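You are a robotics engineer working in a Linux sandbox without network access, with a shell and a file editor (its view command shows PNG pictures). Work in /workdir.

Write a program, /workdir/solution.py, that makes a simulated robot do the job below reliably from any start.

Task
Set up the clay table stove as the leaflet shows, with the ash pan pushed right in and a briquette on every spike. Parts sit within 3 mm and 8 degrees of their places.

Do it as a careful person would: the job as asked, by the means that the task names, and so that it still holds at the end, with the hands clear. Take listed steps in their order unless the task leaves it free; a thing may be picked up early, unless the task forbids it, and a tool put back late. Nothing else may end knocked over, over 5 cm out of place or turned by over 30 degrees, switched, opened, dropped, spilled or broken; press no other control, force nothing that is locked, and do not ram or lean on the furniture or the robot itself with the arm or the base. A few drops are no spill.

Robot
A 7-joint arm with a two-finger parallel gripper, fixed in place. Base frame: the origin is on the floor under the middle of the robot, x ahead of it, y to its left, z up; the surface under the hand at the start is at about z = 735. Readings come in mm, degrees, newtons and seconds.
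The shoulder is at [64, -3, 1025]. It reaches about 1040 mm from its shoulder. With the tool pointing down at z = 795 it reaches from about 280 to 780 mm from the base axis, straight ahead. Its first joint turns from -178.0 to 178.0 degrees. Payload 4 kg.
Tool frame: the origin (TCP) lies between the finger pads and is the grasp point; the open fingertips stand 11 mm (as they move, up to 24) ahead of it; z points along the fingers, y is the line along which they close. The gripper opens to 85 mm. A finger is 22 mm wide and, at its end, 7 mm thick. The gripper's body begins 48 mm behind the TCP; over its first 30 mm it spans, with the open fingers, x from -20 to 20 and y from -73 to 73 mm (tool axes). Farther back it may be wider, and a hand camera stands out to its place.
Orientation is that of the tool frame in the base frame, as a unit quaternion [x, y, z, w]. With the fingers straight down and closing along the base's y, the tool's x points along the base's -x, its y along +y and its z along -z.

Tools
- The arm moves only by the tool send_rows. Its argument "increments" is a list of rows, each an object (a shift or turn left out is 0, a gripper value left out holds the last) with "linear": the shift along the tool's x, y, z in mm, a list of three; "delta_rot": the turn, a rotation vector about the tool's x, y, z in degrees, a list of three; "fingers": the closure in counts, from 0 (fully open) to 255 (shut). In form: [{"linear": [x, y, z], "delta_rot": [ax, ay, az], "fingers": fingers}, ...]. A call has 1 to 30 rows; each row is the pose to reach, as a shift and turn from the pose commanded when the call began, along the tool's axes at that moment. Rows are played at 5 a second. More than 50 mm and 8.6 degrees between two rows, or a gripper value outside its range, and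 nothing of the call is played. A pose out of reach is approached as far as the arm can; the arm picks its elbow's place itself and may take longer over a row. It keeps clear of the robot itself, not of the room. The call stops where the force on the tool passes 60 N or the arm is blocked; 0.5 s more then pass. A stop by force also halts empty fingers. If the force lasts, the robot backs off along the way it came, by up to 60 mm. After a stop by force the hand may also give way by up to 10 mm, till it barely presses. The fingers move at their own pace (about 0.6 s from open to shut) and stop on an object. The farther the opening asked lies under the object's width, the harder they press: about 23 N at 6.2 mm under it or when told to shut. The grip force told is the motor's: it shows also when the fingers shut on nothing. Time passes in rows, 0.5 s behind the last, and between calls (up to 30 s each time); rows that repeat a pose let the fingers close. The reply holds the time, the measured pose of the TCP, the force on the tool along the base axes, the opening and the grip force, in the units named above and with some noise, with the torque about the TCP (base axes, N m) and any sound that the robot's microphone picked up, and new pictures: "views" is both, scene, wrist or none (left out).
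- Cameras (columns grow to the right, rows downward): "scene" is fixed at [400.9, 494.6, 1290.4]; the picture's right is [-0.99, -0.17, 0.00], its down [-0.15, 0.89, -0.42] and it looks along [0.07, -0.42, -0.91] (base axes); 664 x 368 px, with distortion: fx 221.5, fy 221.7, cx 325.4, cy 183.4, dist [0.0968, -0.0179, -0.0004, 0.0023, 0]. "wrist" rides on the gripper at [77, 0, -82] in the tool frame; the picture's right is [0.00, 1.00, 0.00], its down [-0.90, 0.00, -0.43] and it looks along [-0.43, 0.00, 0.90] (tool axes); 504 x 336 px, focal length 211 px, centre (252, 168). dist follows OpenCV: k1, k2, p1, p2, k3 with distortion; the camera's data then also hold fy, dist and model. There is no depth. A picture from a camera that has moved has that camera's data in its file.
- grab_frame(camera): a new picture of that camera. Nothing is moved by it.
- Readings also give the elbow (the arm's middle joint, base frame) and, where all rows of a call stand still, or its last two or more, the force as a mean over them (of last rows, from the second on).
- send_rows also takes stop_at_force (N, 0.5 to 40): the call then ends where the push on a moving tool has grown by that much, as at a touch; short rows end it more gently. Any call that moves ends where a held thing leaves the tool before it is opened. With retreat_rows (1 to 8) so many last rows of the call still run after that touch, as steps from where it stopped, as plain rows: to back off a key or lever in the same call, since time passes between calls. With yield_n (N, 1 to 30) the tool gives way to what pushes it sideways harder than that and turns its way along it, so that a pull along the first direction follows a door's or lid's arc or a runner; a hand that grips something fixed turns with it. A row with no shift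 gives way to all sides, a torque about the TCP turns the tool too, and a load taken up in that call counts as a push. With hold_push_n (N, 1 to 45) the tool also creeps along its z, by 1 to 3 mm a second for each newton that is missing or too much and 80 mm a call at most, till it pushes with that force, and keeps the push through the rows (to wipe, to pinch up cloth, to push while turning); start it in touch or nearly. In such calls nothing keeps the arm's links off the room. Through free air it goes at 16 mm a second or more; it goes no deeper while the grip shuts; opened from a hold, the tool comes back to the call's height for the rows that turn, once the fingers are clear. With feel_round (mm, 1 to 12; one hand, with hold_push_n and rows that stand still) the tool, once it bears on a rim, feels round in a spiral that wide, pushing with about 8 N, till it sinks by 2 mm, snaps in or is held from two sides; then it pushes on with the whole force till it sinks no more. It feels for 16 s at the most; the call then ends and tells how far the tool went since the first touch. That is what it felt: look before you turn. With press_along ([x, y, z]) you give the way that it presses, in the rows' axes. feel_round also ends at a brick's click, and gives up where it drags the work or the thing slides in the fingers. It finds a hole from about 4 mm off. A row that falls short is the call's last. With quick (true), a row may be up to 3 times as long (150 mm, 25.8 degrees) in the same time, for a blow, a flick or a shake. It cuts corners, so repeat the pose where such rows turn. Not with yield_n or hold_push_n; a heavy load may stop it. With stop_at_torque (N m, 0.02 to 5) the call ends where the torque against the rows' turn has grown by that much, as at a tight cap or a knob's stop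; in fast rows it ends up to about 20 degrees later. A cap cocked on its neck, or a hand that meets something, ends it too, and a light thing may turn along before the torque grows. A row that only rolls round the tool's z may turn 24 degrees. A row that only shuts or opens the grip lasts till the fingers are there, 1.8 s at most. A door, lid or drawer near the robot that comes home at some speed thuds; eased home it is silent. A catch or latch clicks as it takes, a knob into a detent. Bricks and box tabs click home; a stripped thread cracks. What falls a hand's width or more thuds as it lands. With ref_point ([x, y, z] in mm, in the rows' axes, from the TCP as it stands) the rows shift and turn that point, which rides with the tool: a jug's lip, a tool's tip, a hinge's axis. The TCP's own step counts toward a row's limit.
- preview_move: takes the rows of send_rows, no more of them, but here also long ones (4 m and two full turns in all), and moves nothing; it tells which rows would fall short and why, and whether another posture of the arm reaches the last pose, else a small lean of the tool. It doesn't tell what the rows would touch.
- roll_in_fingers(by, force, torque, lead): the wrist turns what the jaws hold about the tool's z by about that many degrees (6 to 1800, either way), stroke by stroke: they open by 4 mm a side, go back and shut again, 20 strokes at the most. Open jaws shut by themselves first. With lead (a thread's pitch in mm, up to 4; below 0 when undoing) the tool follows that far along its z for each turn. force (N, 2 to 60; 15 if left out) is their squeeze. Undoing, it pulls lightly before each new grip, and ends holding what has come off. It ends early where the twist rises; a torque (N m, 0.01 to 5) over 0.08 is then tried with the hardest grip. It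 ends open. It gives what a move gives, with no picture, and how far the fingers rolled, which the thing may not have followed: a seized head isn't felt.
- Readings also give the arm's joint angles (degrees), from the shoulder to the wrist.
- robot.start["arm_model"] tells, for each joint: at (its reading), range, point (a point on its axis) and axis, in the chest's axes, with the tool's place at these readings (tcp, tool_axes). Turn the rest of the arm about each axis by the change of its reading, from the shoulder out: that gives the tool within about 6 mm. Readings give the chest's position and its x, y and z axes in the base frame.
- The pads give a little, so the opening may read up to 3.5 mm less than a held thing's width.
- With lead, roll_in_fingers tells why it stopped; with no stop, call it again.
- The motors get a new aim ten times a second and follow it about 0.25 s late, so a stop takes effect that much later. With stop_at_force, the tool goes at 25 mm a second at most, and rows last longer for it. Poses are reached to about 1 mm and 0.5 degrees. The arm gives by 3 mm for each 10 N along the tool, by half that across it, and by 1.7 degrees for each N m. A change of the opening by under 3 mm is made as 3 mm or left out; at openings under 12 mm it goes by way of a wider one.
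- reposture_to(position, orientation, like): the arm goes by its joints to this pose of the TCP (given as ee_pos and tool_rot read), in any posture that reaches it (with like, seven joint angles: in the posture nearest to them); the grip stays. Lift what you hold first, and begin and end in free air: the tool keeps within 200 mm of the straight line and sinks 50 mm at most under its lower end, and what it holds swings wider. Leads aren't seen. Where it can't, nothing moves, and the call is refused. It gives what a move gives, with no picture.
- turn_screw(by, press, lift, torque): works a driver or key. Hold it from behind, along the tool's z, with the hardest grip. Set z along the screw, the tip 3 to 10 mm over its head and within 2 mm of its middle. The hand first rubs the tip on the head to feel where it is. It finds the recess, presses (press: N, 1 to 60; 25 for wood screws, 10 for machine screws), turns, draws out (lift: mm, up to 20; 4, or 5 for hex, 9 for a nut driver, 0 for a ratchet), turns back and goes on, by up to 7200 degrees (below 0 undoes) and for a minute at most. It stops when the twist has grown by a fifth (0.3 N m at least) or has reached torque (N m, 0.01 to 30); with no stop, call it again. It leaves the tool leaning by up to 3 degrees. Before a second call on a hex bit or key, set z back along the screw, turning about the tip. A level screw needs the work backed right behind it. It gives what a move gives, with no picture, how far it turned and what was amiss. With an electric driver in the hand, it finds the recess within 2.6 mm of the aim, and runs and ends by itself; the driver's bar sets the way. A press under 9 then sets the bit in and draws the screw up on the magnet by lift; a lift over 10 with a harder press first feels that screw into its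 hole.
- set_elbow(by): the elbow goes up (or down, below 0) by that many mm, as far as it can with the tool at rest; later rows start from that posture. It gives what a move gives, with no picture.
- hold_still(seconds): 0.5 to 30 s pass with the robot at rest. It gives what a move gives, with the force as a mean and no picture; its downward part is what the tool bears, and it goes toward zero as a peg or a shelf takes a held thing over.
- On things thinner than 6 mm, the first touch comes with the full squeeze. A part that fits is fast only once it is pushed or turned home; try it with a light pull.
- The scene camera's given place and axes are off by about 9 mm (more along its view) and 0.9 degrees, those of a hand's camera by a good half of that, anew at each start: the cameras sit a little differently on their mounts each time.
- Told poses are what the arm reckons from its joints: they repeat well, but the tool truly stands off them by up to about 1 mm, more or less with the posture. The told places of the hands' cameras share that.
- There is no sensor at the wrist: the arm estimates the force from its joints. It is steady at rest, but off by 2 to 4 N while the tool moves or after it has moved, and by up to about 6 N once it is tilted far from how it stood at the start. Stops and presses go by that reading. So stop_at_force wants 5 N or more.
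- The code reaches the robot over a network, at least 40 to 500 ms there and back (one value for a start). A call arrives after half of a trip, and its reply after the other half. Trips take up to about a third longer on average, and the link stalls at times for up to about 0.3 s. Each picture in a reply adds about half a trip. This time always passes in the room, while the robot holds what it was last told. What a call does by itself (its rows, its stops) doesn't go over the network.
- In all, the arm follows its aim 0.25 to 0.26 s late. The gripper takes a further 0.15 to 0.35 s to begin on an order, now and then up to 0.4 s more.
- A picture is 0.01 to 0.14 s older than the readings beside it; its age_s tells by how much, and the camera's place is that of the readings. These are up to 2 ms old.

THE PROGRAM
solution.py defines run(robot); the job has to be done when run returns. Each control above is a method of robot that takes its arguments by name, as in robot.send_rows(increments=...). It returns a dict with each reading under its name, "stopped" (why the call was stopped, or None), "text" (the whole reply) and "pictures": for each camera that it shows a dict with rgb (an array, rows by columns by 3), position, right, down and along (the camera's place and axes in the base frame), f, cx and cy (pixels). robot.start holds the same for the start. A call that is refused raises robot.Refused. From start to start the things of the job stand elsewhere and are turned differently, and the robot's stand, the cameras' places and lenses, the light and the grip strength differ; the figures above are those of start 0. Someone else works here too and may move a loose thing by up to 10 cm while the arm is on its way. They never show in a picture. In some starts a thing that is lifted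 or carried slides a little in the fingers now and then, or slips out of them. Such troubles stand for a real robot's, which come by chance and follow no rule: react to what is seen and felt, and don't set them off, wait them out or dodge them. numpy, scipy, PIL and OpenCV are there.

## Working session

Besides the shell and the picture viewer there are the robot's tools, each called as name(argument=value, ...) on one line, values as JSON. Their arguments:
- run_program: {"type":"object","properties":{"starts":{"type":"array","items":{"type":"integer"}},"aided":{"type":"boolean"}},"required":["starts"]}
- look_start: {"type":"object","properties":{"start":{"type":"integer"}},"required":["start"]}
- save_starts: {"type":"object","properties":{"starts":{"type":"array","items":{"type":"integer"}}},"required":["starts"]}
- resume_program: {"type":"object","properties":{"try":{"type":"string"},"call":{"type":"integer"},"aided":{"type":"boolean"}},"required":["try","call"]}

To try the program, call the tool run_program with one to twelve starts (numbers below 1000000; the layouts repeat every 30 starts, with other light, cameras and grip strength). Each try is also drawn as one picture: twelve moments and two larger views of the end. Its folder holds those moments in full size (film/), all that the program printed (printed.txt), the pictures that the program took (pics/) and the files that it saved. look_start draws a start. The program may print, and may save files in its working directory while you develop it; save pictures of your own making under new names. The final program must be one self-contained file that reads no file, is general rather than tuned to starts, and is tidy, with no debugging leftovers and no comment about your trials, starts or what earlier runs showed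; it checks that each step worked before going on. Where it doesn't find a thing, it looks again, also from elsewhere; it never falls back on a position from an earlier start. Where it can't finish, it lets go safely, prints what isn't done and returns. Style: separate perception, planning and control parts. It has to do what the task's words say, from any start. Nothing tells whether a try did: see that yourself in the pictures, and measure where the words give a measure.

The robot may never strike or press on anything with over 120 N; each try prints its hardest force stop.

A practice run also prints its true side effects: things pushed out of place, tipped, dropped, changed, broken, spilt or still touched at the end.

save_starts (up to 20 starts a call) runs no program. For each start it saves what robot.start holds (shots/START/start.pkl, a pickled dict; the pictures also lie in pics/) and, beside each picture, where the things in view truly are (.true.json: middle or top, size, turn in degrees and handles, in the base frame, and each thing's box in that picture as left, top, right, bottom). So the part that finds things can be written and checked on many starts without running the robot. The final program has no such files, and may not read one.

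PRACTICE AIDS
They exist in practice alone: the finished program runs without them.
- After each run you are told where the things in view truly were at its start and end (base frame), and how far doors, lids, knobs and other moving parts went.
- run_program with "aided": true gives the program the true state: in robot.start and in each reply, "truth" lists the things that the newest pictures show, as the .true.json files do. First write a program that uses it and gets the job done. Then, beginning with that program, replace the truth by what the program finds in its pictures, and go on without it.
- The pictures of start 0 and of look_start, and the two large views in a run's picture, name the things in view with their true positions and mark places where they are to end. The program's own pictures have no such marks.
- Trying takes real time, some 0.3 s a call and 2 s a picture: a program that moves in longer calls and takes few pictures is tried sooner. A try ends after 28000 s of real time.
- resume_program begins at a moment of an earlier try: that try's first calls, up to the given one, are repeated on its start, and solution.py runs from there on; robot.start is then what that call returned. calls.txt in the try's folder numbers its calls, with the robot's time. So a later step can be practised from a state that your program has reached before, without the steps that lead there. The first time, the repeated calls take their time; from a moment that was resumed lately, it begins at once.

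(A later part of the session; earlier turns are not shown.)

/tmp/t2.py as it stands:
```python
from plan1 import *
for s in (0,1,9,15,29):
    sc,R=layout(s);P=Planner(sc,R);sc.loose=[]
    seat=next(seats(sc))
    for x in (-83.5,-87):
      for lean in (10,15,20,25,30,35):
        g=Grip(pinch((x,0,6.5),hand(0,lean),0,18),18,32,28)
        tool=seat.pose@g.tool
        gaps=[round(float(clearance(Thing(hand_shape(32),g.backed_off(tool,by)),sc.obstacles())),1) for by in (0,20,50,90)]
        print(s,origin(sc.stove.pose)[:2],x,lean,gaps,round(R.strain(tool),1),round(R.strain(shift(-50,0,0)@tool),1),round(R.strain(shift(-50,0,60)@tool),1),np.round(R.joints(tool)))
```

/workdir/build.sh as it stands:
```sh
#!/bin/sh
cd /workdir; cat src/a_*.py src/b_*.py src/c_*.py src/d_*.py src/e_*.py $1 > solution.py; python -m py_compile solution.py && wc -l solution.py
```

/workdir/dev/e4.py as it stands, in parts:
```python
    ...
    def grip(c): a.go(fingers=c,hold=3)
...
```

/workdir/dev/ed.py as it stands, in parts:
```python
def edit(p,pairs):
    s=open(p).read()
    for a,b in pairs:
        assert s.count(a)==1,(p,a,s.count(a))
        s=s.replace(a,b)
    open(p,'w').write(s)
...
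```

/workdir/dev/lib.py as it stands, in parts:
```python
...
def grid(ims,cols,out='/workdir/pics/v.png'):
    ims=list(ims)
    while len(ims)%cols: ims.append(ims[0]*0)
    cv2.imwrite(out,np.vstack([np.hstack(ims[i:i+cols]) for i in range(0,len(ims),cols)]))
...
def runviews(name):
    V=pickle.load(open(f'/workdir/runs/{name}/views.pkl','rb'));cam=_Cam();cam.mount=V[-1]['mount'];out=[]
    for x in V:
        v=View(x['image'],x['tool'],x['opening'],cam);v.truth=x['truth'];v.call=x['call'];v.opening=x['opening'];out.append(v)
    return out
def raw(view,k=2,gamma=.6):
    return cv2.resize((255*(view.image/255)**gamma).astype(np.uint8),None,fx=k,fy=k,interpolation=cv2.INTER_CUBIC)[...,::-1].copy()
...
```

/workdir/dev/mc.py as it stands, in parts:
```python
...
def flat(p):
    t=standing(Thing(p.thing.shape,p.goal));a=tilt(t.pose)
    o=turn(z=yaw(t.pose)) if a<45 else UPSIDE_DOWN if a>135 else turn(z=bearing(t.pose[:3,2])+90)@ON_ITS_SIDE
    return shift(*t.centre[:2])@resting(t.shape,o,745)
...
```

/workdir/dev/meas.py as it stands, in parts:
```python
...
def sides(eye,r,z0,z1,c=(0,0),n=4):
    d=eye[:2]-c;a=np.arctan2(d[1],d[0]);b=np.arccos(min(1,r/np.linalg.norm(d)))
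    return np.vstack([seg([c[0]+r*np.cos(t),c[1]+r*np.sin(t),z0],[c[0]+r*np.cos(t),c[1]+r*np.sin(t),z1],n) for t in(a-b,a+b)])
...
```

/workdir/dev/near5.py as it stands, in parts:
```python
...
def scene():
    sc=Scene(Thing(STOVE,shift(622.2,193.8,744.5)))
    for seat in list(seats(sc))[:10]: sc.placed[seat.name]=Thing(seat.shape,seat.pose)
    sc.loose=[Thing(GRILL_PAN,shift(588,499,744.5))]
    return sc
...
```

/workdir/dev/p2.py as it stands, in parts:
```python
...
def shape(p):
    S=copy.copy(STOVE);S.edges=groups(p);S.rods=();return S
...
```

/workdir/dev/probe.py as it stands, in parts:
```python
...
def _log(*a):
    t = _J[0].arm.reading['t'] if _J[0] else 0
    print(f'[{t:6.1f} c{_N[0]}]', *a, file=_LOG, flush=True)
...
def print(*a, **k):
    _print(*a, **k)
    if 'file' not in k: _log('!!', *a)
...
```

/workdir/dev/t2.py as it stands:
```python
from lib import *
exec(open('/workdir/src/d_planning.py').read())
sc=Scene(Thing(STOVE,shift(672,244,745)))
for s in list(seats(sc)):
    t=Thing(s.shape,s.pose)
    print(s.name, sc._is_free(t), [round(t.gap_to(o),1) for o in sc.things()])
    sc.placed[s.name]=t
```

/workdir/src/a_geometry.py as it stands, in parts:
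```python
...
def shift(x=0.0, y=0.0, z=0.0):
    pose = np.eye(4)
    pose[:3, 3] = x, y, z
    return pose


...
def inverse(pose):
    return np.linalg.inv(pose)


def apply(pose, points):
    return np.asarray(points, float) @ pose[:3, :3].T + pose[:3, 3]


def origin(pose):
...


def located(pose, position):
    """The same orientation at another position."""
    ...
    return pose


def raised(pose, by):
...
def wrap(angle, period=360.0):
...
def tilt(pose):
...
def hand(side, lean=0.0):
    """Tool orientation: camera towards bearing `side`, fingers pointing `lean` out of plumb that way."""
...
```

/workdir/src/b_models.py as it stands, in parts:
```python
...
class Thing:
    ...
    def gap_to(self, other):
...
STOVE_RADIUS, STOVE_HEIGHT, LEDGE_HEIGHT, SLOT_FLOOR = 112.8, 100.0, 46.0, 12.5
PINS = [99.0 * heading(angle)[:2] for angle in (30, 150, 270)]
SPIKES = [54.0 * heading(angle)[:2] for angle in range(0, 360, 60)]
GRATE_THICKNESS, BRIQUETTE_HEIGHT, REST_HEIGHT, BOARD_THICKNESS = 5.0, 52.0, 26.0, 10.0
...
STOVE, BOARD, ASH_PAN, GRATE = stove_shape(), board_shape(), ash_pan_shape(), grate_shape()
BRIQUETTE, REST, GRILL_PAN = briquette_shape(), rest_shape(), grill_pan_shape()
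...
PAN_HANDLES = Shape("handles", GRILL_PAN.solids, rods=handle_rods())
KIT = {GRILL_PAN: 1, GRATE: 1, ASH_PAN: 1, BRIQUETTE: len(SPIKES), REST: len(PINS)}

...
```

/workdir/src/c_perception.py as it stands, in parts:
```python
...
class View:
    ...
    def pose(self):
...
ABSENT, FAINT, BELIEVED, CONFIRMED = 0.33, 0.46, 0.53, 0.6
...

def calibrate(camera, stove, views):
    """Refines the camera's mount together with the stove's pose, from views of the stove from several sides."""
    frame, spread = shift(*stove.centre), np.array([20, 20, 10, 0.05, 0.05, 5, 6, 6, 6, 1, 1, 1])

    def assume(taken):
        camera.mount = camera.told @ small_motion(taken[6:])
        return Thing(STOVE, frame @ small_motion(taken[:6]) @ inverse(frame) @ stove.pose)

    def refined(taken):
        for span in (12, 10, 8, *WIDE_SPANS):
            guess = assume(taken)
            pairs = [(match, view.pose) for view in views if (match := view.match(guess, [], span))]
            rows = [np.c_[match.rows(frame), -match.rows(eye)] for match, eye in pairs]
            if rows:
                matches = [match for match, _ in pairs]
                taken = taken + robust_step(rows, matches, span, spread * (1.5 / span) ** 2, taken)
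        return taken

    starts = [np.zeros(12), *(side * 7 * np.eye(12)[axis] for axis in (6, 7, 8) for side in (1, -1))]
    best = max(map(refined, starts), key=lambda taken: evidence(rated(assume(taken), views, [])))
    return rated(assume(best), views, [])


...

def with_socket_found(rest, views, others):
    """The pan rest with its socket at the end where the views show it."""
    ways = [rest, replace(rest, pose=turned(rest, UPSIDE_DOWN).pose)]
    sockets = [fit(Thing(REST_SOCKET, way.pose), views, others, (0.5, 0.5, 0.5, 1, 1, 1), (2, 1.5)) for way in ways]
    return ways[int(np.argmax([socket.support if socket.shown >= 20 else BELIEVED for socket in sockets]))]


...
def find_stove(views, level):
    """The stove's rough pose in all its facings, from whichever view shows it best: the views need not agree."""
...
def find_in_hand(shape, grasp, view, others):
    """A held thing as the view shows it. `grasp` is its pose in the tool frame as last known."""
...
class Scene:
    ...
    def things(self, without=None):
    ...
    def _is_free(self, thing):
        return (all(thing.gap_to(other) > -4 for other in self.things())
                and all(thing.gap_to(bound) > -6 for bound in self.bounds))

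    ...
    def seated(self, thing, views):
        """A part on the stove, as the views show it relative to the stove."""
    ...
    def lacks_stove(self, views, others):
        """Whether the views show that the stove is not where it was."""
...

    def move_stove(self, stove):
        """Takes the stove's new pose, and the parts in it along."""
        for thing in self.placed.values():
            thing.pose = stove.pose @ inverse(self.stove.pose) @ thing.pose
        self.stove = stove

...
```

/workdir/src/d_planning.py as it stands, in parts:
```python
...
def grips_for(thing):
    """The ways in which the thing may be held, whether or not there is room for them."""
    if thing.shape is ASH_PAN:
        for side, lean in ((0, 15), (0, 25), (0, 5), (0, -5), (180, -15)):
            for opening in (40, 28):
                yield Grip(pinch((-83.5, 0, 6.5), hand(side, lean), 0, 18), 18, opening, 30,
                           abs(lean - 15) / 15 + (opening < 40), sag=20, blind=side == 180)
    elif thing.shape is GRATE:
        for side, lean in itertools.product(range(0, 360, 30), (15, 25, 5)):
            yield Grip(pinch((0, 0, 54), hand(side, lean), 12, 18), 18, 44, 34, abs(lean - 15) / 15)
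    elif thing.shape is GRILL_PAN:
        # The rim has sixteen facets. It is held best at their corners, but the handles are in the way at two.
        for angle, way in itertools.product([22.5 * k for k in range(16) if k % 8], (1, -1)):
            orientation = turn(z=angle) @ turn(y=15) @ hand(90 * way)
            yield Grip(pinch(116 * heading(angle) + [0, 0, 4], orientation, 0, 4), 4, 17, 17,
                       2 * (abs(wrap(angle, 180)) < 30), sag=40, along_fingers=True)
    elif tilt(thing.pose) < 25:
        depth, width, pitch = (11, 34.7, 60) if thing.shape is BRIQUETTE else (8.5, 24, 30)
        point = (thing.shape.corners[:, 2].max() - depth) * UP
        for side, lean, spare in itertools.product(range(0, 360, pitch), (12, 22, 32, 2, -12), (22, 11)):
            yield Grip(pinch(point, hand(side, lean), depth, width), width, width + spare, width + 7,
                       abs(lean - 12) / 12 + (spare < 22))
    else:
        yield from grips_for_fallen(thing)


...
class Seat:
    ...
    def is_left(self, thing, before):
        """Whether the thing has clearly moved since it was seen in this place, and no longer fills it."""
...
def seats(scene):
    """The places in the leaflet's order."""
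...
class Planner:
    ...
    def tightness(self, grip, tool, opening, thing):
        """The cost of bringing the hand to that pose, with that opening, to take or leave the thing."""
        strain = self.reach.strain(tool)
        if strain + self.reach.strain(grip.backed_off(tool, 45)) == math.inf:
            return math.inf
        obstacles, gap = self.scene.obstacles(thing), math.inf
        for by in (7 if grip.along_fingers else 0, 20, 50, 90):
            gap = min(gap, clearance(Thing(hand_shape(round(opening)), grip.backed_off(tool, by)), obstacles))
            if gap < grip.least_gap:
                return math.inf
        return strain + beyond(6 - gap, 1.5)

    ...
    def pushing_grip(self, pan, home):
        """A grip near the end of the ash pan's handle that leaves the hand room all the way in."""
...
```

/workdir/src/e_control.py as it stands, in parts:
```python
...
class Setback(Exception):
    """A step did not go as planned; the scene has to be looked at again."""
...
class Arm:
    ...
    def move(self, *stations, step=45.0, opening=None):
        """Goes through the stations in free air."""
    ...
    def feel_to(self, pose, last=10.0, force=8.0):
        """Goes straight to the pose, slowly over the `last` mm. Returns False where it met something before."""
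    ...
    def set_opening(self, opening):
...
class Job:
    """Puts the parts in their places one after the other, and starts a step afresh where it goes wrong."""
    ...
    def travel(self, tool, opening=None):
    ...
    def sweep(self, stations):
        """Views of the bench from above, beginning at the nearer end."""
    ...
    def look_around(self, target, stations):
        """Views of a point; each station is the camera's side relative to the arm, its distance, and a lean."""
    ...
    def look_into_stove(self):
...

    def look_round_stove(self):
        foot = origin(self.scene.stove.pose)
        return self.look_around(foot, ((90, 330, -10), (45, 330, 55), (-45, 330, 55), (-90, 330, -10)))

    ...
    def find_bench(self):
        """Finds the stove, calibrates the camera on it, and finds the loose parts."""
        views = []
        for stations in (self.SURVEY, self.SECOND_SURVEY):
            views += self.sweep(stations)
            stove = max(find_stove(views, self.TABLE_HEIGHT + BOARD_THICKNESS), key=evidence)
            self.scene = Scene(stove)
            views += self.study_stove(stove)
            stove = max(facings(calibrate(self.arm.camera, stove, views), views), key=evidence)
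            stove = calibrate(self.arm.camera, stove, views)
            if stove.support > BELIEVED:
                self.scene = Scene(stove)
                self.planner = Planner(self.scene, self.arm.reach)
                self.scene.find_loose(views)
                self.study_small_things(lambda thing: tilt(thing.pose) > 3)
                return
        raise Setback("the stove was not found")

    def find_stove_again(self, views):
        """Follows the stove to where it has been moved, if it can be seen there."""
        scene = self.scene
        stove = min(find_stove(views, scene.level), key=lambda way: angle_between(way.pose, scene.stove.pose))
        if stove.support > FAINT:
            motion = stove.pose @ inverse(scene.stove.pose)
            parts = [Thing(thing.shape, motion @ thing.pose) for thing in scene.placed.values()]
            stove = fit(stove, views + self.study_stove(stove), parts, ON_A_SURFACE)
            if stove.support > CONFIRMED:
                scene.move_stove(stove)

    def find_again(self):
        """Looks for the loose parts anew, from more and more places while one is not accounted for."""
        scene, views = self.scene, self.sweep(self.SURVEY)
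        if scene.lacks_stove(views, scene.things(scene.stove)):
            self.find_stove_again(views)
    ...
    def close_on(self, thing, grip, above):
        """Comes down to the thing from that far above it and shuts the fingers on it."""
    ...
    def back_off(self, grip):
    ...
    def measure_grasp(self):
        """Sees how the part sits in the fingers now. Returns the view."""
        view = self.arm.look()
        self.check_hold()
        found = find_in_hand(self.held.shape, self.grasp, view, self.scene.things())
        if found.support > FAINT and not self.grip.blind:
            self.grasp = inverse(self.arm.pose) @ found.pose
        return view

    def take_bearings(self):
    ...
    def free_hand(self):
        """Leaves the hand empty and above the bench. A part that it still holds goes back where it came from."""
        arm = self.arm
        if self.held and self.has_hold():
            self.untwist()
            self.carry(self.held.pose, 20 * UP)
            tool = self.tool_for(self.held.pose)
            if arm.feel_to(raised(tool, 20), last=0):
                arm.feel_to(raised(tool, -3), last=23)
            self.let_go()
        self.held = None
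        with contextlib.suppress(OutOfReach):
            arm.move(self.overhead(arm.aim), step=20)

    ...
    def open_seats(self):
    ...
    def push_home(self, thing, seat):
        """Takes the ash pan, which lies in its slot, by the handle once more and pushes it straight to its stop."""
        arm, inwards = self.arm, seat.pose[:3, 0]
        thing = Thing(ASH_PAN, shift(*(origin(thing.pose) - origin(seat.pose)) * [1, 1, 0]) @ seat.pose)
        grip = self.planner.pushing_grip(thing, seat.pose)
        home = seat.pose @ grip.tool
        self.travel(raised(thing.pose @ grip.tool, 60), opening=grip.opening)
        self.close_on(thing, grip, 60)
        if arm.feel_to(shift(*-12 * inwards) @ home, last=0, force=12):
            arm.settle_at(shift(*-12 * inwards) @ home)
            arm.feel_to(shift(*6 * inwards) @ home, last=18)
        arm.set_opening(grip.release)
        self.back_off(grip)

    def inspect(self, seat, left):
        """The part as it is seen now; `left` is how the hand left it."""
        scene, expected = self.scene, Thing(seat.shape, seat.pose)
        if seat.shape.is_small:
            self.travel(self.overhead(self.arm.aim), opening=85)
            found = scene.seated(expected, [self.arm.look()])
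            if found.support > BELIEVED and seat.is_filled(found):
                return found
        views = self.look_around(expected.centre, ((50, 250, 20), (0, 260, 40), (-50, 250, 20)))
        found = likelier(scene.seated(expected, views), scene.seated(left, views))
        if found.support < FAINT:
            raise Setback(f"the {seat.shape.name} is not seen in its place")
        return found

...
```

resume_program(try="050_start191", call=349, aided=true)

```text
start 191: the program ran to its end; ended at 742 s after 6 calls; force stops 0; side effects: none; picture: runs/051_start191/film.png
truly, at the start (base frame, mm): ash pan middle [540.0, 61.0, 760.0], turned 0.0 degrees; spiked grate middle [702.0, 9.0, 776.0], turned -60.0 degrees; short charcoal briquette middle [525.0, -146.0, 771.0], turned -90.0 degrees; short charcoal briquette middle [595.0, -146.0, 771.0], turned -79.0 degrees; short charcoal briquette middle [659.0, -155.0, 771.0], turned 29.0 degrees; short charcoal briquette middle [735.0, -146.0, 771.0], turned -57.0 degrees; short charcoal briquette middle [520.0, -76.0, 771.0], turned -46.0 degrees; short charcoal briquette middle [588.0, -81.0, 771.0], turned -35.0 degrees; pan rest middle [508.0, 434.0, 758.0], turned -90.0 degrees; pan rest middle [437.0, 464.0, 748.0], turned -59.0 degrees; pan rest middle [466.0, 58.0, 748.0], turned 1.0 degrees; domed grill pan middle [638.0, 549.0, 775.0], turned 0.0 degrees
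truly, at the end (base frame, mm): spiked grate middle [673.0, 245.0, 822.0], turned -29.0 degrees; short charcoal briquette middle [700.0, 199.0, 822.0], turned -30.0 degrees; short charcoal briquette middle [727.0, 245.0, 822.0], turned -30.0 degrees; short charcoal briquette middle [700.0, 292.0, 822.0], turned 30.0 degrees; pan rest middle [759.0, 293.0, 858.0], turned -90.0 degrees; pan rest middle [672.0, 145.0, 858.0], turned 1.0 degrees; domed grill pan middle [635.0, 555.0, 775.0], turned 10.0 degrees; stove kit board middle [640.0, 244.0, 748.0], turned -90.0 degrees; clay table stove middle [672.0, 244.0, 801.0], turned -90.0 degrees
0 730.6 [552.1, 463.1, 932.0] [-14.7  -0.3   0. ] 134.8 6.4 [1.9, 0.6, -4.7] [-0.33, 0.74, 0.44] [([650.0, 539.0, 921.0], 1.0, 33, [794.0, 1048.0])]
(0, True) 738.8 [552.8, 463.3, 780.7] [-15.8  -0.3   0. ] 134.3 4.1 [-0.9, -5.1, 9.8] [0.16, 0.42, -0.01] [([636.0, 555.0, 775.0], 10.0, 0, [745.0, 805.0])]
9 742.2 [551.9, 463.0, 780.7] [-16.7  -0.5   0. ] 134.0 16.8 [2.5, -0.7, -0.9] [0.13, 0.3, 0.42] [([635.0, 555.0, 775.0], 10.0, 0, [745.0, 805.0])]
```

```bash
cd /workdir; for k in "ash pan" "grate" "grill pan"; do echo $k $(grep -h "in hand v[0-9]* $k" runs/03[5-8]*/log.txt runs/042*/log.txt | sed 's/.*sup \([0-9.]*\)\/\([0-9]*\).*/\1\/\2/' | sort -n | head -14); done; grep -n -B6 -A3 '!! ash pan' runs/042_start195/log.txt | cut -c1-260; echo; grep -n -B4 -A3 '!! briq.*did not close' runs/042_start163/log.txt | cut -c1-220
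```

```text
ash pan 0.50/20 0.59/25 0.60/20 0.62/69 0.63/74 0.64/20 0.64/63 0.64/67 0.64/68 0.66/62 0.67/63 0.67/69 0.67/74 0.68/65
grate 0.63/148 0.68/148 0.68/149 0.69/151 0.70/147 0.72/150 0.73/149 0.74/147 0.75/152 0.76/142 0.77/141 0.77/152 0.79/152 0.80/139
grill pan 0.17/142 0.22/140 0.23/177 0.24/167 0.25/155 0.27/144 0.43/158 0.45/158 0.45/162 0.47/155 0.48/161 0.50/151 0.51/148 0.51/170
13-      pan rest [385.5 581.6 747.6] tilt 0.0 yaw -0.0 sup 0.80/197 
14-      pan rest [493.4 486.3 757.5] tilt 0.0 yaw 0.0 sup 0.75/304 
15-      pan rest [458.2 422.3 757.5] tilt 0.0 yaw -0.0 sup 0.74/247
16-[  61.7 c24] plan ('ash pan', array([489.8, 160.2, 759.8]), 1.6, (array([ 0., -5.,  0.]), 90.13216401260858), -0.13280186837718372, 40)
17-[  94.9 c26] follow v10 True ash pan [490.8 159.7 759.6] tilt 0.0 yaw 89.7 sup 0.80/86  ERR [ 0.8 -1.3 -0.4] tt 0
18-[  98.8 c31]   reply stopped in row 8: the force on the tool changed by as much as was asked; the commanded pose now lies on the row's line, as far along as the tool got [489.8, 74.5, 799.3] [0.1, -0.3, 2.7] 39.6 stopped in row 8: the force on the tool chan
19:[ 103.1 c32] !! ash pan: the hand met something on its way to the ash pan
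20-[ 135.7 c47] found (v16) stove [622.1 344.1 800.6] tilt 0.0 yaw -0.1 sup 0.81/1505 
21-      grill pan [588.3 649.6 773.1] tilt 0.1 yaw -0.2 sup 0.87/579 
22-      grate [651.8 108.8 774.7] tilt 0.5 yaw 30.0 sup 0.75/566 

51-[ 269.3 c121]    errors briquette 1 [0.2 0.4]
52-[ 269.3 c121]    errors briquette 1 [0.2 0.4]
53-[ 269.3 c121] plan ('briquette', array([ 458.4, -162. ,  771.1]), np.float64(1.5), (array([-0., -2.,  0.]), -24.559550461360068), 60.043717414089464, 56.7)
54-[ 275.9 c123] follow v26 True briquette [ 458.2 -162.1  770.9] tilt 0.0 yaw 35.1 sup 0.88/61  ERR [ 0.2 -0.1 -0.1] tt 0
55:[ 288.2 c131] !! briquette 2: the fingers did not close on the briquette
56-[ 315.6 c145] found (v32) stove [622.1 193.7 801.1] tilt 0.1 yaw 0.0 sup 0.72/1544 
57-      grill pan [588.  498.5 773.8] tilt 0.3 yaw -0.2 sup 0.72/827 
58-      briquette [ 614.6 -195.9  771.1] tilt 0.1 yaw 22.2 sup 0.83/71 
```

```bash
cd /workdir; cat > dev/t5.py <<'E'
from lib import *
V=runviews('042_start195'); W=runviews('042_start163')
for v in (V[10],V[11],V[12],V[13],V[14]): print([(t['name'],t['centre'],t['yaw'],t['tilt']) for t in v.truth if 'ash' in t['name'] or 'briq' in t['name']][:9], origin(v.hand.pose))
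for v in W[26:33]: print([(t['centre'],t['yaw'],t['tilt']) for t in v.truth if 'briq' in t['name']], origin(v.hand.pose))
grid([raw(V[10],1.3,.8),raw(W[26],1.3,.8)],2)
E
dev/py t5.py; sed -n '20,36p' runs/042_start195/log.txt | cut -c1-200; sed -n '123,132p' runs/042_start163/calls.txt | tr '\n' ';'
```

```text
[('ash pan', [490.0, 161.0, 760.0], 0.0, 0), ('short charcoal briquette', [442.0, -38.0, 771.0], 92.0, 0), ('short charcoal briquette', [545.0, -46.0, 771.0], -79.0, 0), ('short charcoal briquette', [615.0, -46.0, 771.0], -68.0, 0), ('short charcoal briquette', [685.0, -46.0, 771.0], -57.0, 0), ('short charcoal briquette', [384.0, 86.0, 761.0], -48.0, 0), ('short charcoal briquette', [538.0, 19.0, 771.0], -35.0, 0)] [491.1  76.  830.9]
[('ash pan', [506.0, 135.0, 760.0], 0.0, 0), ('short charcoal briquette', [442.0, -38.0, 771.0], 92.0, 0), ('short charcoal briquette', [545.0, -46.0, 771.0], -79.0, 0), ('short charcoal briquette', [615.0, -46.0, 771.0], -68.0, 0), ('short charcoal briquette', [685.0, -46.0, 771.0], -57.0, 0), ('short charcoal briquette', [384.0, 86.0, 761.0], -48.0, 0), ('short charcoal briquette', [538.0, 19.0, 771.0], -35.0, 0)] [ 528.7  -99.3 1001.7]
[('ash pan', [506.0, 135.0, 760.0], 0.0, 0), ('short charcoal briquette', [442.0, -38.0, 771.0], 92.0, 0), ('short charcoal briquette', [545.0, -46.0, 771.0], -79.0, 0), ('short charcoal briquette', [615.0, -46.0, 771.0], -68.0, 0), ('short charcoal briquette', [685.0, -46.0, 771.0], -57.0, 0), ('short charcoal briquette', [384.0, 86.0, 761.0], -48.0, 0), ('short charcoal briquette', [538.0, 19.0, 771.0], -35.0, 0)] [ 528.6  121.1 1002.2]
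[('ash pan', [506.0, 135.0, 760.0], 0.0, 0), ('short charcoal briquette', [442.0, -38.0, 771.0], 92.0, 0), ('short charcoal briquette', [545.0, -46.0, 771.0], -79.0, 0), ('short charcoal briquette', [615.0, -46.0, 771.0], -68.0, 0), ('short charcoal briquette', [685.0, -46.0, 771.0], -57.0, 0), ('short charcoal briquette', [384.0, 86.0, 761.0], -48.0, 0), ('short charcoal briquette', [538.0, 19.0, 771.0], -35.0, 0)] [ 531.4  -11.8 1002.5]
[('ash pan', [506.0, 135.0, 760.0], 0.0, 0), ('short charcoal briquette', [442.0, -38.0, 771.0], 92.0, 0), ('short charcoal briquette', [545.0, -46.0, 771.0], -79.0, 0), ('short charcoal briquette', [615.0, -46.0, 771.0], -68.0, 0), ('short charcoal briquette', [685.0, -46.0, 771.0], -57.0, 0), ('short charcoal briquette', [384.0, 86.0, 761.0], -48.0, 0), ('short charcoal briquette', [538.0, 19.0, 771.0], -35.0, 0)] [ 531.8  189.6 1002.2]
[([458.0, -162.0, 771.0], 5.0, 0), ([545.0, -196.0, 771.0], -79.0, 0), ([615.0, -196.0, 771.0], -68.0, 0), ([676.0, 194.0, 822.0], 30.0, 0), ([407.0, -93.0, 761.0], 90.0, 0), ([538.0, -131.0, 771.0], -35.0, 0)] [ 458.1 -161.9  831.6]
[([485.0, -178.0, 771.0], -3.0, 0), ([545.0, -196.0, 771.0], -79.0, 0), ([615.0, -196.0, 771.0], -68.0, 0), ([676.0, 194.0, 822.0], 30.0, 0), ([407.0, -93.0, 761.0], 90.0, 0), ([538.0, -131.0, 771.0], -35.0, 0)] [ 526.7 -100.7 1000.5]
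[([485.0, -178.0, 771.0], -3.0, 0), ([545.0, -196.0, 771.0], -79.0, 0), ([615.0, -196.0, 771.0], -68.0, 0), ([676.0, 194.0, 822.0], 30.0, 0), ([407.0, -93.0, 761.0], 90.0, 0), ([538.0, -131.0, 771.0], -35.0, 0)] [ 526.   119.2 1001.3]
[([485.0, -178.0, 771.0], -3.0, 0), ([545.0, -196.0, 771.0], -79.0, 0), ([615.0, -196.0, 771.0], -68.0, 0), ([676.0, 194.0, 822.0], 30.0, 0), ([407.0, -93.0, 761.0], 90.0, 0), ([538.0, -131.0, 771.0], -35.0, 0)] [ 533.8   -9.6 1000.6]
[([485.0, -178.0, 771.0], -3.0, 0), ([545.0, -196.0, 771.0], -79.0, 0), ([615.0, -196.0, 771.0], -68.0, 0), ([676.0, 194.0, 822.0], 30.0, 0), ([407.0, -93.0, 761.0], 90.0, 0), ([538.0, -131.0, 771.0], -35.0, 0)] [ 532.9  190.4 1001. ]
[([485.0, -178.0, 771.0], -3.0, 0), ([545.0, -196.0, 771.0], -79.0, 0), ([615.0, -196.0, 771.0], -68.0, 0), ([676.0, 194.0, 822.0], 30.0, 0), ([407.0, -93.0, 761.0], 90.0, 0), ([538.0, -131.0, 771.0], -35.0, 0)] [ 533.   370.3 1001.3]
[([485.0, -178.0, 771.0], -3.0, 0), ([545.0, -196.0, 771.0], -79.0, 0), ([615.0, -196.0, 771.0], -68.0, 0), ([676.0, 194.0, 822.0], 30.0, 0), ([407.0, -93.0, 761.0], 90.0, 0), ([538.0, -131.0, 771.0], -35.0, 0)] [ 533.5  530.5 1001.3]
[ 135.7 c47] found (v16) stove [622.1 344.1 800.6] tilt 0.0 yaw -0.1 sup 0.81/1505 
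      grill pan [588.3 649.6 773.1] tilt 0.1 yaw -0.2 sup 0.87/579 
      grate [651.8 108.8 774.7] tilt 0.5 yaw 30.0 sup 0.75/566 
      ash pan [505.6 134.4 759.8] tilt 0.0 yaw 90.2 sup 0.75/453 
      briquette [545.2 -46.2 770.4] tilt 0.2 yaw 11.3 sup 0.84/208 
      briquette [384.   85.7 760.3] tilt 0.2 yaw 42.4 sup 0.84/152 
      briquette [442.2 -38.2 770.4] tilt 0.8 yaw 2.6 sup 0.82/210 
      briquette [615.2 -46.2 770.3] tilt 0.2 yaw 21.4 sup 0.81/201 
      briquette [685.2 -46.1 770.4] tilt 0.2 yaw 32.5 sup 0.83/85 
      briquette [538.2  19.  770.4] tilt 0.1 yaw -4.8 sup 0.76/203 
      pan rest [457.9 422.3 757.5] tilt 0.1 yaw 0.0 sup 0.77/167 
      pan rest [492.9 486.4 757.7] tilt 0.0 yaw 0.0 sup 0.75/149 
      pan rest [385.2 581.4 747.6] tilt 0.1 yaw -0.0 sup 0.76/112
[ 135.7 c47] plan ('ash pan', array([505.6, 134.4, 759.8]), np.float64(4.7), (array([0., 5., 0.]), 90.24595668062445), -0.13303643561311707, 40)
[ 157.7 c49] follow v17 True ash pan [506.4 133.8 759.7] tilt 0.0 yaw 90.0 sup 0.78/79  ERR [ 0.4 -1.2 -0.3] tt 0
[ 174.8 c58] in hand v18 ash pan sup 0.75/63 slide [-0.1  0.4  0.5] [0.  0.2 0. ] w 18.0  ERR [-1.9 -0.7 -1.4] tt 0
[ 174.8 c58]    drift [0. 0. 0.]
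123 275.9 s send_rows;124 276.9 s send_rows;125 277.8 s send_rows;126 278.8 s send_rows;127 279.7 s send_rows;128 282.3 s send_rows;129 284.5 s send_rows;130 286.2 s send_rows;131 288.2 s send_rows;132 289.5 s send_rows;
```

View /workdir/pics/v.png

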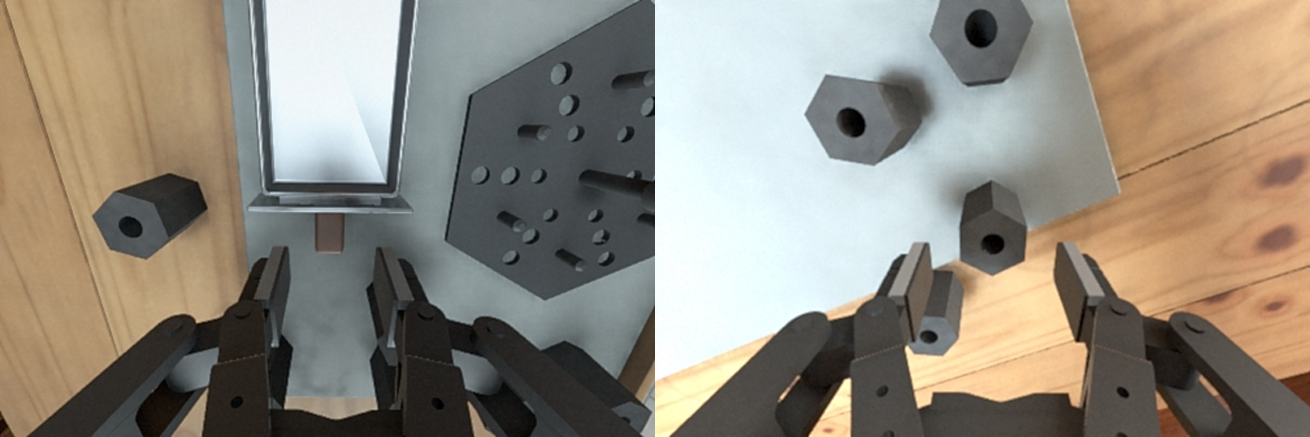

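```bash
cd /workdir; cp -r src old/src_v5; cat dev/ed.py | head -20; cat > dev/e1.py <<'E'
from ed import *
edit(B,[("""KIT = {GRILL_PAN: 1,""","""PEGS = {STOVE: PINS, GRATE: SPIKES}
KIT = {GRILL_PAN: 1,""")])
edit(C,[
("""def calibrate(camera, stove, views):
    \"\"\"Refines the camera's mount together with the stove's pose, from views of the stove from several sides.\"\"\"
    frame, spread = shift(*stove.centre), np.array([20, 20, 10, 0.05, 0.05, 5, 6, 6, 6, 1, 1, 1])
""","""def calibrate(camera, stove, views, level=None):
    \"\"\"Refines the camera's mount together with the stove's pose, from views of the stove from several sides.

    The stove is held near the told `level`, as far as the pictures allow.
    \"\"\"
    if level is not None:
        stove = Thing(STOVE, raised(stove.pose, np.clip(level - stove.pose[2, 3], -5, 5)))
    frame = shift(*stove.centre)
    spread = np.array([20, 20, 10 if level is None else 0.3, 0.05, 0.05, 5, 6, 6, 6, 1, 1, 1])
"""),
("""def with_socket_found(""","""def is_pegged(thing, holder):
    \"\"\"Whether a small thing stands on one of the holder's spikes or pins.\"\"\"
    place = apply(inverse(holder.pose), thing.centre)[:2]
    on_a_peg = any(math.dist(place, peg) < 5 for peg in PEGS.get(holder.shape, ()))
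    return on_a_peg and thing.shape.is_small and abs(wrap(tilt(thing.pose), 180)) < 20


def with_socket_found("""),
("""        return (all(thing.gap_to(other) > -4 for other in self.things())
""","""        return (all(thing.gap_to(other) > -4 or is_pegged(thing, other) for other in self.things())
"""),
("""    def move_stove(self, stove):""","""    def unseat(self, name):
        \"\"\"Counts a part as loose again. The briquettes share the grate's fate.\"\"\"
        riders = [other for other, thing in self.placed.items() if thing.shape is BRIQUETTE and name == GRATE.name]
        self.loose += [self.placed.pop(other) for other in [name, *riders]]

    def move_stove(self, stove):"""),
])
edit(D,[("""2 * (abs(wrap(angle, 180)) < 30), sag=40,""","""2 * (abs(wrap(angle, 180)) < 30), sag=70,"""),
("""(7 if grip.along_fingers else 0, 20, 50, 90)""","""(7 if grip.along_fingers else 0, 20, 40, 60, 80, 100)""")])
edit(E,[
("""    def look_round_stove(self):""","""    def look_at_slot(self):
        front = apply(self.scene.stove.pose, (-150, 0, SLOT_FLOOR))
        return self.look_around(front, ((30, 230, 45), (-30, 230, 45)))

    def look_round_stove(self):"""),
("""        views = []
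        for stations in (self.SURVEY, self.SECOND_SURVEY):
            views += self.sweep(stations)
            stove = max(find_stove(views, self.TABLE_HEIGHT + BOARD_THICKNESS), key=evidence)
""","""        views, level = [], self.TABLE_HEIGHT + BOARD_THICKNESS
        for stations in (self.SURVEY, self.SECOND_SURVEY):
            views += self.sweep(stations)
            stove = max(find_stove(views, level), key=evidence)
"""),
("""            stove = calibrate(self.arm.camera, stove, views)
""","""            stove = calibrate(self.arm.camera, stove, views, level)
"""),
("""        found = find_in_hand(self.held.shape, self.grasp, view, self.scene.things())
        if found.support > FAINT and not self.grip.blind:
            self.grasp = inverse(self.arm.pose) @ found.pose
        return view
""","""        if not self.grip.blind:
            found = find_in_hand(self.held.shape, self.grasp, view, self.scene.things())
            if found.support > FAINT:
                self.grasp = inverse(self.arm.pose) @ found.pose
            elif found.support < ABSENT and found.shown > 40 and not self.held.shape.is_small:
                self.grip = replace(self.grip, blind=True)
                raise Setback(f"the {self.held.shape.name} has shifted too far in the fingers")
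        return view
"""),
("""            if arm.feel_to(raised(tool, 20), last=0):
                arm.feel_to(raised(tool, -3), last=23)
""","""            if self.held.shape is GRILL_PAN:
                arm.feel_to(tool, last=23, force=20)  # It may have swung sideways, and has to be laid flat.
            elif arm.feel_to(raised(tool, 20), last=0):
                arm.feel_to(raised(tool, -3), last=23)
"""),
("""        self.travel(raised(thing.pose @ grip.tool, 60), opening=grip.opening)
        self.close_on(thing, grip, 60)
""","""        self.travel(raised(thing.pose @ grip.tool, STOVE_HEIGHT), opening=grip.opening)
        self.close_on(thing, grip, STOVE_HEIGHT)
"""),
("""        views = self.look_around(expected.centre, ((50, 250, 20), (0, 260, 40), (-50, 250, 20)))
""","""        views = self.look_at_slot() if seat.shape is ASH_PAN else []
        views += self.look_around(expected.centre, ((50, 250, 20), (0, 260, 40), (-50, 250, 20)))
"""),
("""        scene = self.scene
        views = self.look_around(origin(scene.stove.pose), ((25, 330, 60), (-25, 330, 60))) + self.look_into_stove()
        for seat in seats(scene):
            if seat.name in scene.placed:
                found = scene.seated(scene.placed[seat.name], views)
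                if found.shown > 40 and found.support < ABSENT:
                    del scene.placed[seat.name]
                    raise Setback(f"the {seat.name} has left its place")
                if found.support > BELIEVED and seat.is_left(found, scene.placed[seat.name]):
                    del scene.placed[seat.name]
                    scene.loose.append(found)
        return len(self.open_seats()) == 1
""","""        scene, views = self.scene, self.look_at_slot() + self.look_into_stove()
        if scene.lacks_stove(views, scene.things(scene.stove)):
            raise Setback("the stove is not where it was")
        for seat in seats(scene):
            before = scene.placed.get(seat.name)
            if before and (found := scene.seated(before, views)).shown > 40:
                if found.support < ABSENT:
                    scene.unseat(seat.name)
                    raise Setback(f"the {seat.name} has left its place")
                if found.support > BELIEVED and seat.is_left(found, before):
                    before.pose = found.pose
                    scene.unseat(seat.name)
        return len(self.open_seats()) == 1
"""),
])
E
dev/py e1.py && ./build.sh dev/probe.py && dev/py t2.py | cut -c1-40; awk 'length>120' src/*.py
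```

```text
def edit(p,pairs):
    s=open(p).read()
    for a,b in pairs:
        assert s.count(a)==1,(p,a,s.count(a))
        s=s.replace(a,b)
    open(p,'w').write(s)
def between(p,a,b):
    s=open(p).read();i=s.index(a);return s[i:s.index(b,i)]
A,B,C,D,E=['/workdir/src/'+n for n in ('a_geometry.py','b_models.py','c_perception.py','d_planning.py','e_control.py')]
1942 solution.py
ash pan True [np.float64(-0.5)]
grate True [np.float64(0.0), np.float64(
briquette 1 True [np.float64(5.0), np.fl
briquette 2 True [np.float64(5.0), np.fl
briquette 3 True [np.float64(5.0), np.fl
briquette 4 True [np.float64(5.0), np.fl
briquette 5 True [np.float64(5.0), np.fl
briquette 6 True [np.float64(19.9), np.f
pan rest 1 True [np.float64(-6.9), np.fl
pan rest 2 True [np.float64(-6.9), np.fl
pan rest 3 True [np.float64(-6.9), np.fl
grill pan True [np.float64(14.0), np.flo
```

```bash
cd /workdir; cat > dev/fault2.py <<'E'

# ---- injected faults (practice only) ----
_ONCE = {'briquette 2', 'pan rest 1', 'ash pan', 'unseen', 'nudge', 'pull'}
_ins = Job.inspect
def _inspect(j, seat, left):
    if seat.name in _ONCE:
        _ONCE.remove(seat.name); raise Setback('injected after letting go')
    return _ins(j, seat, left)
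Job.inspect = _inspect
_fih = find_in_hand
def find_in_hand(shape, *a):
    r = _fih(shape, *a)
    if shape is GRILL_PAN and 'unseen' in _ONCE:
        _ONCE.remove('unseen'); r.support = 0.2
    return r
_rev = Job.passes_review
def _review(j):
    arm, S = j.arm, j.scene.stove.pose
    if 'pull' in _ONCE:
        _ONCE.remove('pull')
        thing = j.scene.placed['ash pan']; grip = j.planner.pushing_grip(thing, thing.pose)
        j.travel(raised(thing.pose @ grip.tool, 100), opening=grip.opening); j.close_on(thing, grip, 100)
        arm.feel_to(shift(x=-7) @ arm.aim, force=20); arm.set_opening(grip.release); j.back_off(grip); _log('PULLED')
    elif 'nudge' in _ONCE and 'unseen' not in _ONCE:
        _ONCE.remove('nudge')
        a = located(hand(0, 5), apply(S, (-40, -140, 75)))
        j.travel(a, opening=0)
        arm.feel_to(shift(y=38) @ a, force=35); arm.move(a); _log('NUDGED')
    return _rev(j)
Job.passes_review = _review
E
./build.sh "dev/probe.py dev/fault2.py"
```

```text
1972 solution.py
```

run_program(starts=[181,191], aided=true)

```text
start 181: the program ran to its end; ended at 1378 s after 607 calls; force stops 0; side effects: none; picture: runs/052_start181/film.png
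truly, at the start (base frame, mm): ash pan middle [590.0, 111.0, 760.0], turned 0.0 degrees; spiked grate middle [752.0, 59.0, 776.0], turned -60.0 degrees; short charcoal briquette middle [575.0, -96.0, 771.0], turned -90.0 degrees; short charcoal briquette middle [645.0, -96.0, 771.0], turned -79.0 degrees; short charcoal briquette middle [715.0, -96.0, 771.0], turned -68.0 degrees; short charcoal briquette middle [785.0, -96.0, 771.0], turned -57.0 degrees; short charcoal briquette middle [480.0, 44.0, 761.0], turned 172.0 degrees; short charcoal briquette middle [638.0, -31.0, 771.0], turned -35.0 degrees; pan rest middle [482.0, 546.0, 748.0], turned -177.0 degrees; pan rest middle [622.0, 440.0, 758.0], turned -61.0 degrees; pan rest middle [558.0, 372.0, 758.0], turned -90.0 degrees; domed grill pan middle [688.0, 599.0, 775.0], turned 0.0 degrees
truly, at the end (base frame, mm): ash pan middle [686.0, 309.0, 772.0], turned -91.0 degrees; short charcoal briquette middle [699.0, 355.0, 822.0], turned 29.0 degrees; pan rest middle [640.0, 359.0, 858.0], turned -90.0 degrees; domed grill pan middle [721.0, 295.0, 901.0], turned -90.0 degrees; clay table stove middle [725.0, 308.0, 801.0], turned -91.0 degrees; stove kit board middle [690.0, 294.0, 748.0], turned -90.0 degrees
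ash pan: injected after letting go
grate: a move was stopped (stopped in row 5: the held thing left the tool; the commanded pose is now the measured one)
briquette 2: injected after letting go
pan rest 1: injected after letting go
grill pan: the grill pan has shifted too far in the fingers
grill pan: the stove is not where it was
The stove is set up.

start 191: the program ran to its end; ended at 1090 s after 508 calls; force stops 0; side effects: none; picture: runs/052_start191/film.png
truly, at the start (base frame, mm): ash pan middle [540.0, 61.0, 760.0], turned 0.0 degrees; spiked grate middle [702.0, 9.0, 776.0], turned -60.0 degrees; short charcoal briquette middle [525.0, -146.0, 771.0], turned -90.0 degrees; short charcoal briquette middle [595.0, -146.0, 771.0], turned -79.0 degrees; short charcoal briquette middle [659.0, -155.0, 771.0], turned 29.0 degrees; short charcoal briquette middle [735.0, -146.0, 771.0], turned -57.0 degrees; short charcoal briquette middle [520.0, -76.0, 771.0], turned -46.0 degrees; short charcoal briquette middle [588.0, -81.0, 771.0], turned -35.0 degrees; pan rest middle [508.0, 434.0, 758.0], turned -90.0 degrees; pan rest middle [437.0, 464.0, 748.0], turned -59.0 degrees; pan rest middle [466.0, 58.0, 748.0], turned 1.0 degrees; domed grill pan middle [638.0, 549.0, 775.0], turned 0.0 degrees
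truly, at the end (base frame, mm): ash pan middle [633.0, 243.0, 772.0], turned -90.0 degrees; pan rest middle [587.0, 294.0, 858.0], turned -88.0 degrees; domed grill pan middle [672.0, 244.0, 901.0], turned -90.0 degrees; clay table stove middle [672.0, 244.0, 801.0], turned -90.0 degrees; stove kit board middle [640.0, 244.0, 748.0], turned -90.0 degrees
ash pan: injected after letting go
briquette 2: injected after letting go
pan rest 1: injected after letting go
grill pan: the grill pan has shifted too far in the fingers
The stove is set up.
```

```bash
cd /workdir; n=$(grep -n NUDGED runs/052_start181/log.txt | cut -d: -f1); sed -n "$((n-3)),\$p" runs/052_start181/log.txt | cut -c1-190; echo; grep -n -A28 PULLED runs/052_start181/log.txt | grep -v "drift\|briq\|rest" | cut -c1-190; grep -n "ash pan" runs/052_start191/log.txt | cut -c1-190; grep -n -B3 NUDGED runs/052_start191/log.txt | cut -c1-250
```

```text
[1159.4 c522] straightened [28.3, 26.0, 0.1, 68.6, 0.2, 73.7, 0.0]
[1166.1 c524] found (v119) stove [722.7 294.2 801.3] tilt 0.2 yaw -0.0 sup 0.78/1445 
      grill pan [691.3 601.1 775.7] tilt 0.2 yaw -1.1 sup 0.82/654
[1179.4 c527] NUDGED
[1193.9 c533] straightened [12.6, 25.7, -0.2, 69.2, -0.1, 73.1, 0.1]
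[1210.1 c539] !! grill pan: the stove is not where it was
[1247.2 c554] straightened [27.9, 25.7, -0.2, 69.0, -0.1, 73.3, 0.3]
[1274.5 c564] found (v134) stove [725.2 308.3 801.4] tilt 0.1 yaw -0.9 sup 0.73/985 
      grill pan [691.6 601.1 775.2] tilt 0.2 yaw -1.2 sup 0.86/656
[1301.6 c574]    drift [ 0.2 -0.   0.2]
[1301.6 c574] seated v139 ash pan [685.3 311.3 772.2] tilt 0.1 yaw 0.9 sup 0.62/81 moved [-0.8  0.1 -0.2]  ERR [-0.7  2.3  0.2] tt 0
[1301.6 c574]    drift [ 0.2 -0.   0.2]
[1301.6 c574] seated v139 grate [726.3 308.4 822.5] tilt 0.3 yaw -0.6 sup 0.68/677 moved [-0.1 -0.1 -0.1]  ERR [0.3 0.4 0.5] tt 0
[1301.6 c574]    drift [ 0.2 -0.   0.2]
[1301.6 c574] seated v139 briquette [780.1 307.  822. ] tilt 0.3 yaw -1.0 sup 0.77/265 moved [ 0.1 -0.2 -0.5]  ERR [ 1.1 -0.   0. ] tt 0
[1301.6 c574]    drift [ 0.2 -0.   0.2]
[1301.6 c574] seated v139 briquette [753.7 355.  822.2] tilt 0.3 yaw -1.2 sup 0.78/244 moved [-0.  -0.1 -0.4]  ERR [0.7 0.  0.2] tt 0
[1301.6 c574]    drift [ 0.2 -0.   0.2]
[1301.6 c574] seated v139 briquette [752.6 261.1 821.9] tilt 0.4 yaw -1.3 sup 0.76/278 moved [ 0.1 -0.1 -0.4]  ERR [ 0.6  0.1 -0.1] tt 0
[1301.6 c574]    drift [ 0.2 -0.   0.2]
[1301.6 c574] seated v139 briquette [699.9 355.7 822.1] tilt 0.2 yaw -0.8 sup 0.77/322 moved [-0.  -0.1 -0.2]  ERR [0.9 0.7 0.1] tt 0
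[1301.6 c574]    drift [ 0.2 -0.   0.2]
[1301.6 c574] seated v139 briquette [698.  261.8 822.2] tilt 0.4 yaw -1.3 sup 0.72/322 moved [-0.1 -0.  -0.3]  ERR [ 1.  -0.2  0.2] tt 0
[1301.6 c574]    drift [ 0.2 -0.   0.2]
[1301.6 c574] seated v139 briquette [671.3 309.4 822.3] tilt 0.2 yaw -0.2 sup 0.69/333 moved [ 0.1 -0.  -0.1]  ERR [0.3 0.4 0.3] tt 0
[1301.6 c574]    drift [ 0.2 -0.   0.2]
[1301.6 c574] seated v139 pan rest [811.3 357.  858.3] tilt 0.2 yaw -0.9 sup 0.77/168 moved [ 0.1  0.9 -0.2]  ERR [1.3 1.  0.3] tt 0
[1301.6 c574]    drift [ 0.2 -0.   0.2]
[1301.6 c574] seated v139 pan rest [640.1 359.6 858.2] tilt 0.1 yaw -0.9 sup 0.62/208 moved [0.2 0.1 0. ]  ERR [0.1 0.6 0.2] tt 0
[1301.6 c574]    drift [ 0.2 -0.   0.2]
[1301.6 c574] seated v139 pan rest [724.2 209.2 858.3] tilt 0.2 yaw -0.9 sup 0.67/184 moved [-0.1 -0.2 -0. ]  ERR [0.2 0.2 0.3] tt 0
[1301.6 c574] plan ('grill pan', array([691.6, 601.1, 775.2]), np.float64(6.4), (array([-15.1,   0.1,   0. ]), 156.26479054386667), 67.48812589335616, 17)
[1307.9 c576] follow v140 True grill pan [691.3 600.2 774.9] tilt 0.1 yaw -1.1 sup 0.78/283  ERR [ 0.3  0.2 -0.1] tt 0
[1331.0 c583] in hand v141 grill pan sup 0.61/202 slide [-0.1 -8.2 32.3] [13.   0.   0.2] w 9.6  ERR [-0.3  0.5 -0.6] tt 33
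[1346.3 c589] in hand v142 grill pan sup 0.56/205 slide [ 0.4 -1.9  4.2] [1.5 0.  0.3] w 9.6  ERR [ 0.3 -0.6  0.1] tt 2
[1346.3 c589]    drift [0. 0. 0.]
[1349.5 c591] in hand v143 grill pan sup 0.64/199 slide [-0.3 -2.   4.2] [1.9 0.  0.3] w 10.4  ERR [ 0.7 -0.5  0. ] tt 2
[1349.5 c591]    drift [0. 0. 0.]
[1358.8 c598] let go grill pan [722.  295.1 901.4] [-1.1, -0.6, 4.5] [56.2, 44.5, 19.2, 77.3, 21.3, 48.0, 11.7]
[1375.8 c606]    drift [0. 0. 0.]
[1375.8 c606] seated v146 grill pan [722.1 295.  900.2] tilt 0.2 yaw 90.2 sup 0.85/1024 moved [-0.3  0.8 -0.1]  ERR [ 1.1  0.  -0.8] tt 0
[1375.8 c606]    drift [0. 0. 0.]
[1375.8 c606] seated v146 grill pan [722.1 295.  900.2] tilt 0.2 yaw -89.8 sup 0.85/1024 moved [ 0.1 -0.  -1.2]  ERR [ 1.1  0.  -0.8] tt 0
[1375.8 c606]    pan: seen - nominal (towards grip, across, up) [ -3.7   0.2 -44.1] seen - left [-0.1  0.  -1.2] nominal tilt [16.8 -0.1 54.8]
[1375.8 c606]    errors grill pan [0.9 0.2]
[1375.8 c606] !! The stove is set up.
[1377.8 c607] end 101.785565071

194:[ 891.9 c413] PULLED
196-[ 914.5 c423] seated v95 ash pan [678.5 295.7 772.3] tilt 0.5 yaw 0.2 sup 0.58/108 moved [-4.9  0.8 -0. ]  ERR [2.5 0.7 0.3] tt 0
197-[ 914.5 c423]    errors ash pan [5.5 0.4]
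199-[ 914.5 c423] seated v95 grate [723.7 294.4 822.5] tilt 0.3 yaw 0.2 sup 0.67/684 moved [-0.1 -0.  -0.2]  ERR [0.7 0.4 0.5] tt 0
218-[ 941.8 c437]   reply stopped in row 8: the force on the tool changed by as much as was asked; the commanded pose now lies on the row's line, as far along as the tool got [588.5, 292.8, 
219-[ 962.2 c445] straightened [12.6, 25.7, -0.5, 69.1, 0.3, 73.2, 0.1]
221-[ 974.9 c451] seated v100 ash pan [679.8 293.  772.2] tilt 0.1 yaw -0.1 sup 0.56/111 moved [-4.  -1.3 -0.2]  ERR [1.8 1.  0.2] tt 0
6:      ash pan [539.8  60.2 760.8] tilt 0.8 yaw 89.9 sup 0.79/569 
16:[  65.0 c24] plan ('ash pan', array([539.8,  60.2, 760.8]), 1.9, (array([0.7, 4.7, 0. ]), 89.94798387278891), -0.03573907615540493, 40)
17:[  97.1 c27] follow v10 True ash pan [540.2  60.5 760.6] tilt 0.8 yaw 89.7 sup 0.77/85  ERR [ 0.2 -0.5  0.6] tt 0
18:[ 114.3 c36] in hand v11 ash pan sup 0.78/69 slide [0.  0.2 1. ] [-0.  -0.6  0.1] w 18.1  ERR [-0.6 -0.5 -0.9] tt 0
20:[ 122.9 c39] in hand v12 ash pan sup 0.77/69 slide [0. 0. 0.] [-0.  -0.1  0. ] w 18.1  ERR [-1.2 -0.7 -0.7] tt 0
22:[ 139.9 c50] let go ash pan [582.7 243.8 771.9] [1.1, 1.5, -0.9] [26.1, 45.9, -2.5, 88.9, -0.2, 48.8, -27.9]
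24:[ 164.9 c63] !! ash pan: injected after letting go
28:      ash pan [631.9 244.1 772.9] tilt 0.2 yaw 0.1 sup 0.71/284 
41:[ 260.6 c102] seated v23 ash pan [632.2 244.5 772.8] tilt 0.2 yaw -0.1 sup 0.77/458 moved [-0.4  0.4  0.2]  ERR [-0.8  0.5  0.8] tt 0
43:[ 260.6 c102] seated v23 ash pan [632.1 244.5 773. ] tilt 0.4 yaw -0.1 sup 0.77/458 moved [0.2 0.4 0.1]  ERR [-0.9  0.5  1. ] tt 0
44:[ 260.6 c102]    errors ash pan [0.6 0.3]
181:[ 825.0 c394] seated v88 ash pan [627.6 247.9 772.7] tilt 0.4 yaw 2.0 sup 0.62/103 moved [-4.6  3.4 -0.1]  ERR [0.6 2.9 0.7] tt 0
182:[ 825.0 c394]    errors ash pan [6.3 2.1]
204:[ 871.6 c417] seated v93 ash pan [632.5 244.8 772.7] tilt 0.1 yaw 0.9 sup 0.64/77 moved [-0.1  0.7  0.1]  ERR [-0.5  1.8  0.7] tt 0
206:[ 871.6 c417] seated v93 ash pan [632.  244.1 772.8] tilt 0.4 yaw 0.4 sup 0.60/81 moved [ 4.4 -3.8  0.1]  ERR [-1.   1.1  0.8] tt 0
207:[ 871.6 c417]    errors ash pan [0.7 0.9]
209:[ 893.3 c427] seated v98 ash pan [632.2 244.5 772.7] tilt 0.1 yaw 0.7 sup 0.58/71 moved [-0.3 -0.3 -0. ]  ERR [-0.8  1.5  0.7] tt 0
240:[1023.0 c476] seated v112 ash pan [632.  244.2 772.7] tilt 0.1 yaw 0.4 sup 0.59/70 moved [-0.5 -0.6 -0. ]  ERR [-1.   1.2  0.7] tt 0
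234-[ 946.9 c445] let go grill pan [637.6 547.5 779. ] [-0.7, -1.3, 3.2] [31.6, 57.1, -22.9, 73.5, 30.3, 38.8, 70.5]
235-[ 980.0 c461] found (v107) stove [671.6 244.1 801.3] tilt 0.1 yaw -0.0 sup 0.73/1523 
236-      grill pan [637.9 547.9 773.5] tilt 0.2 yaw -0.0 sup 0.83/753
237:[ 993.0 c464] NUDGED
```

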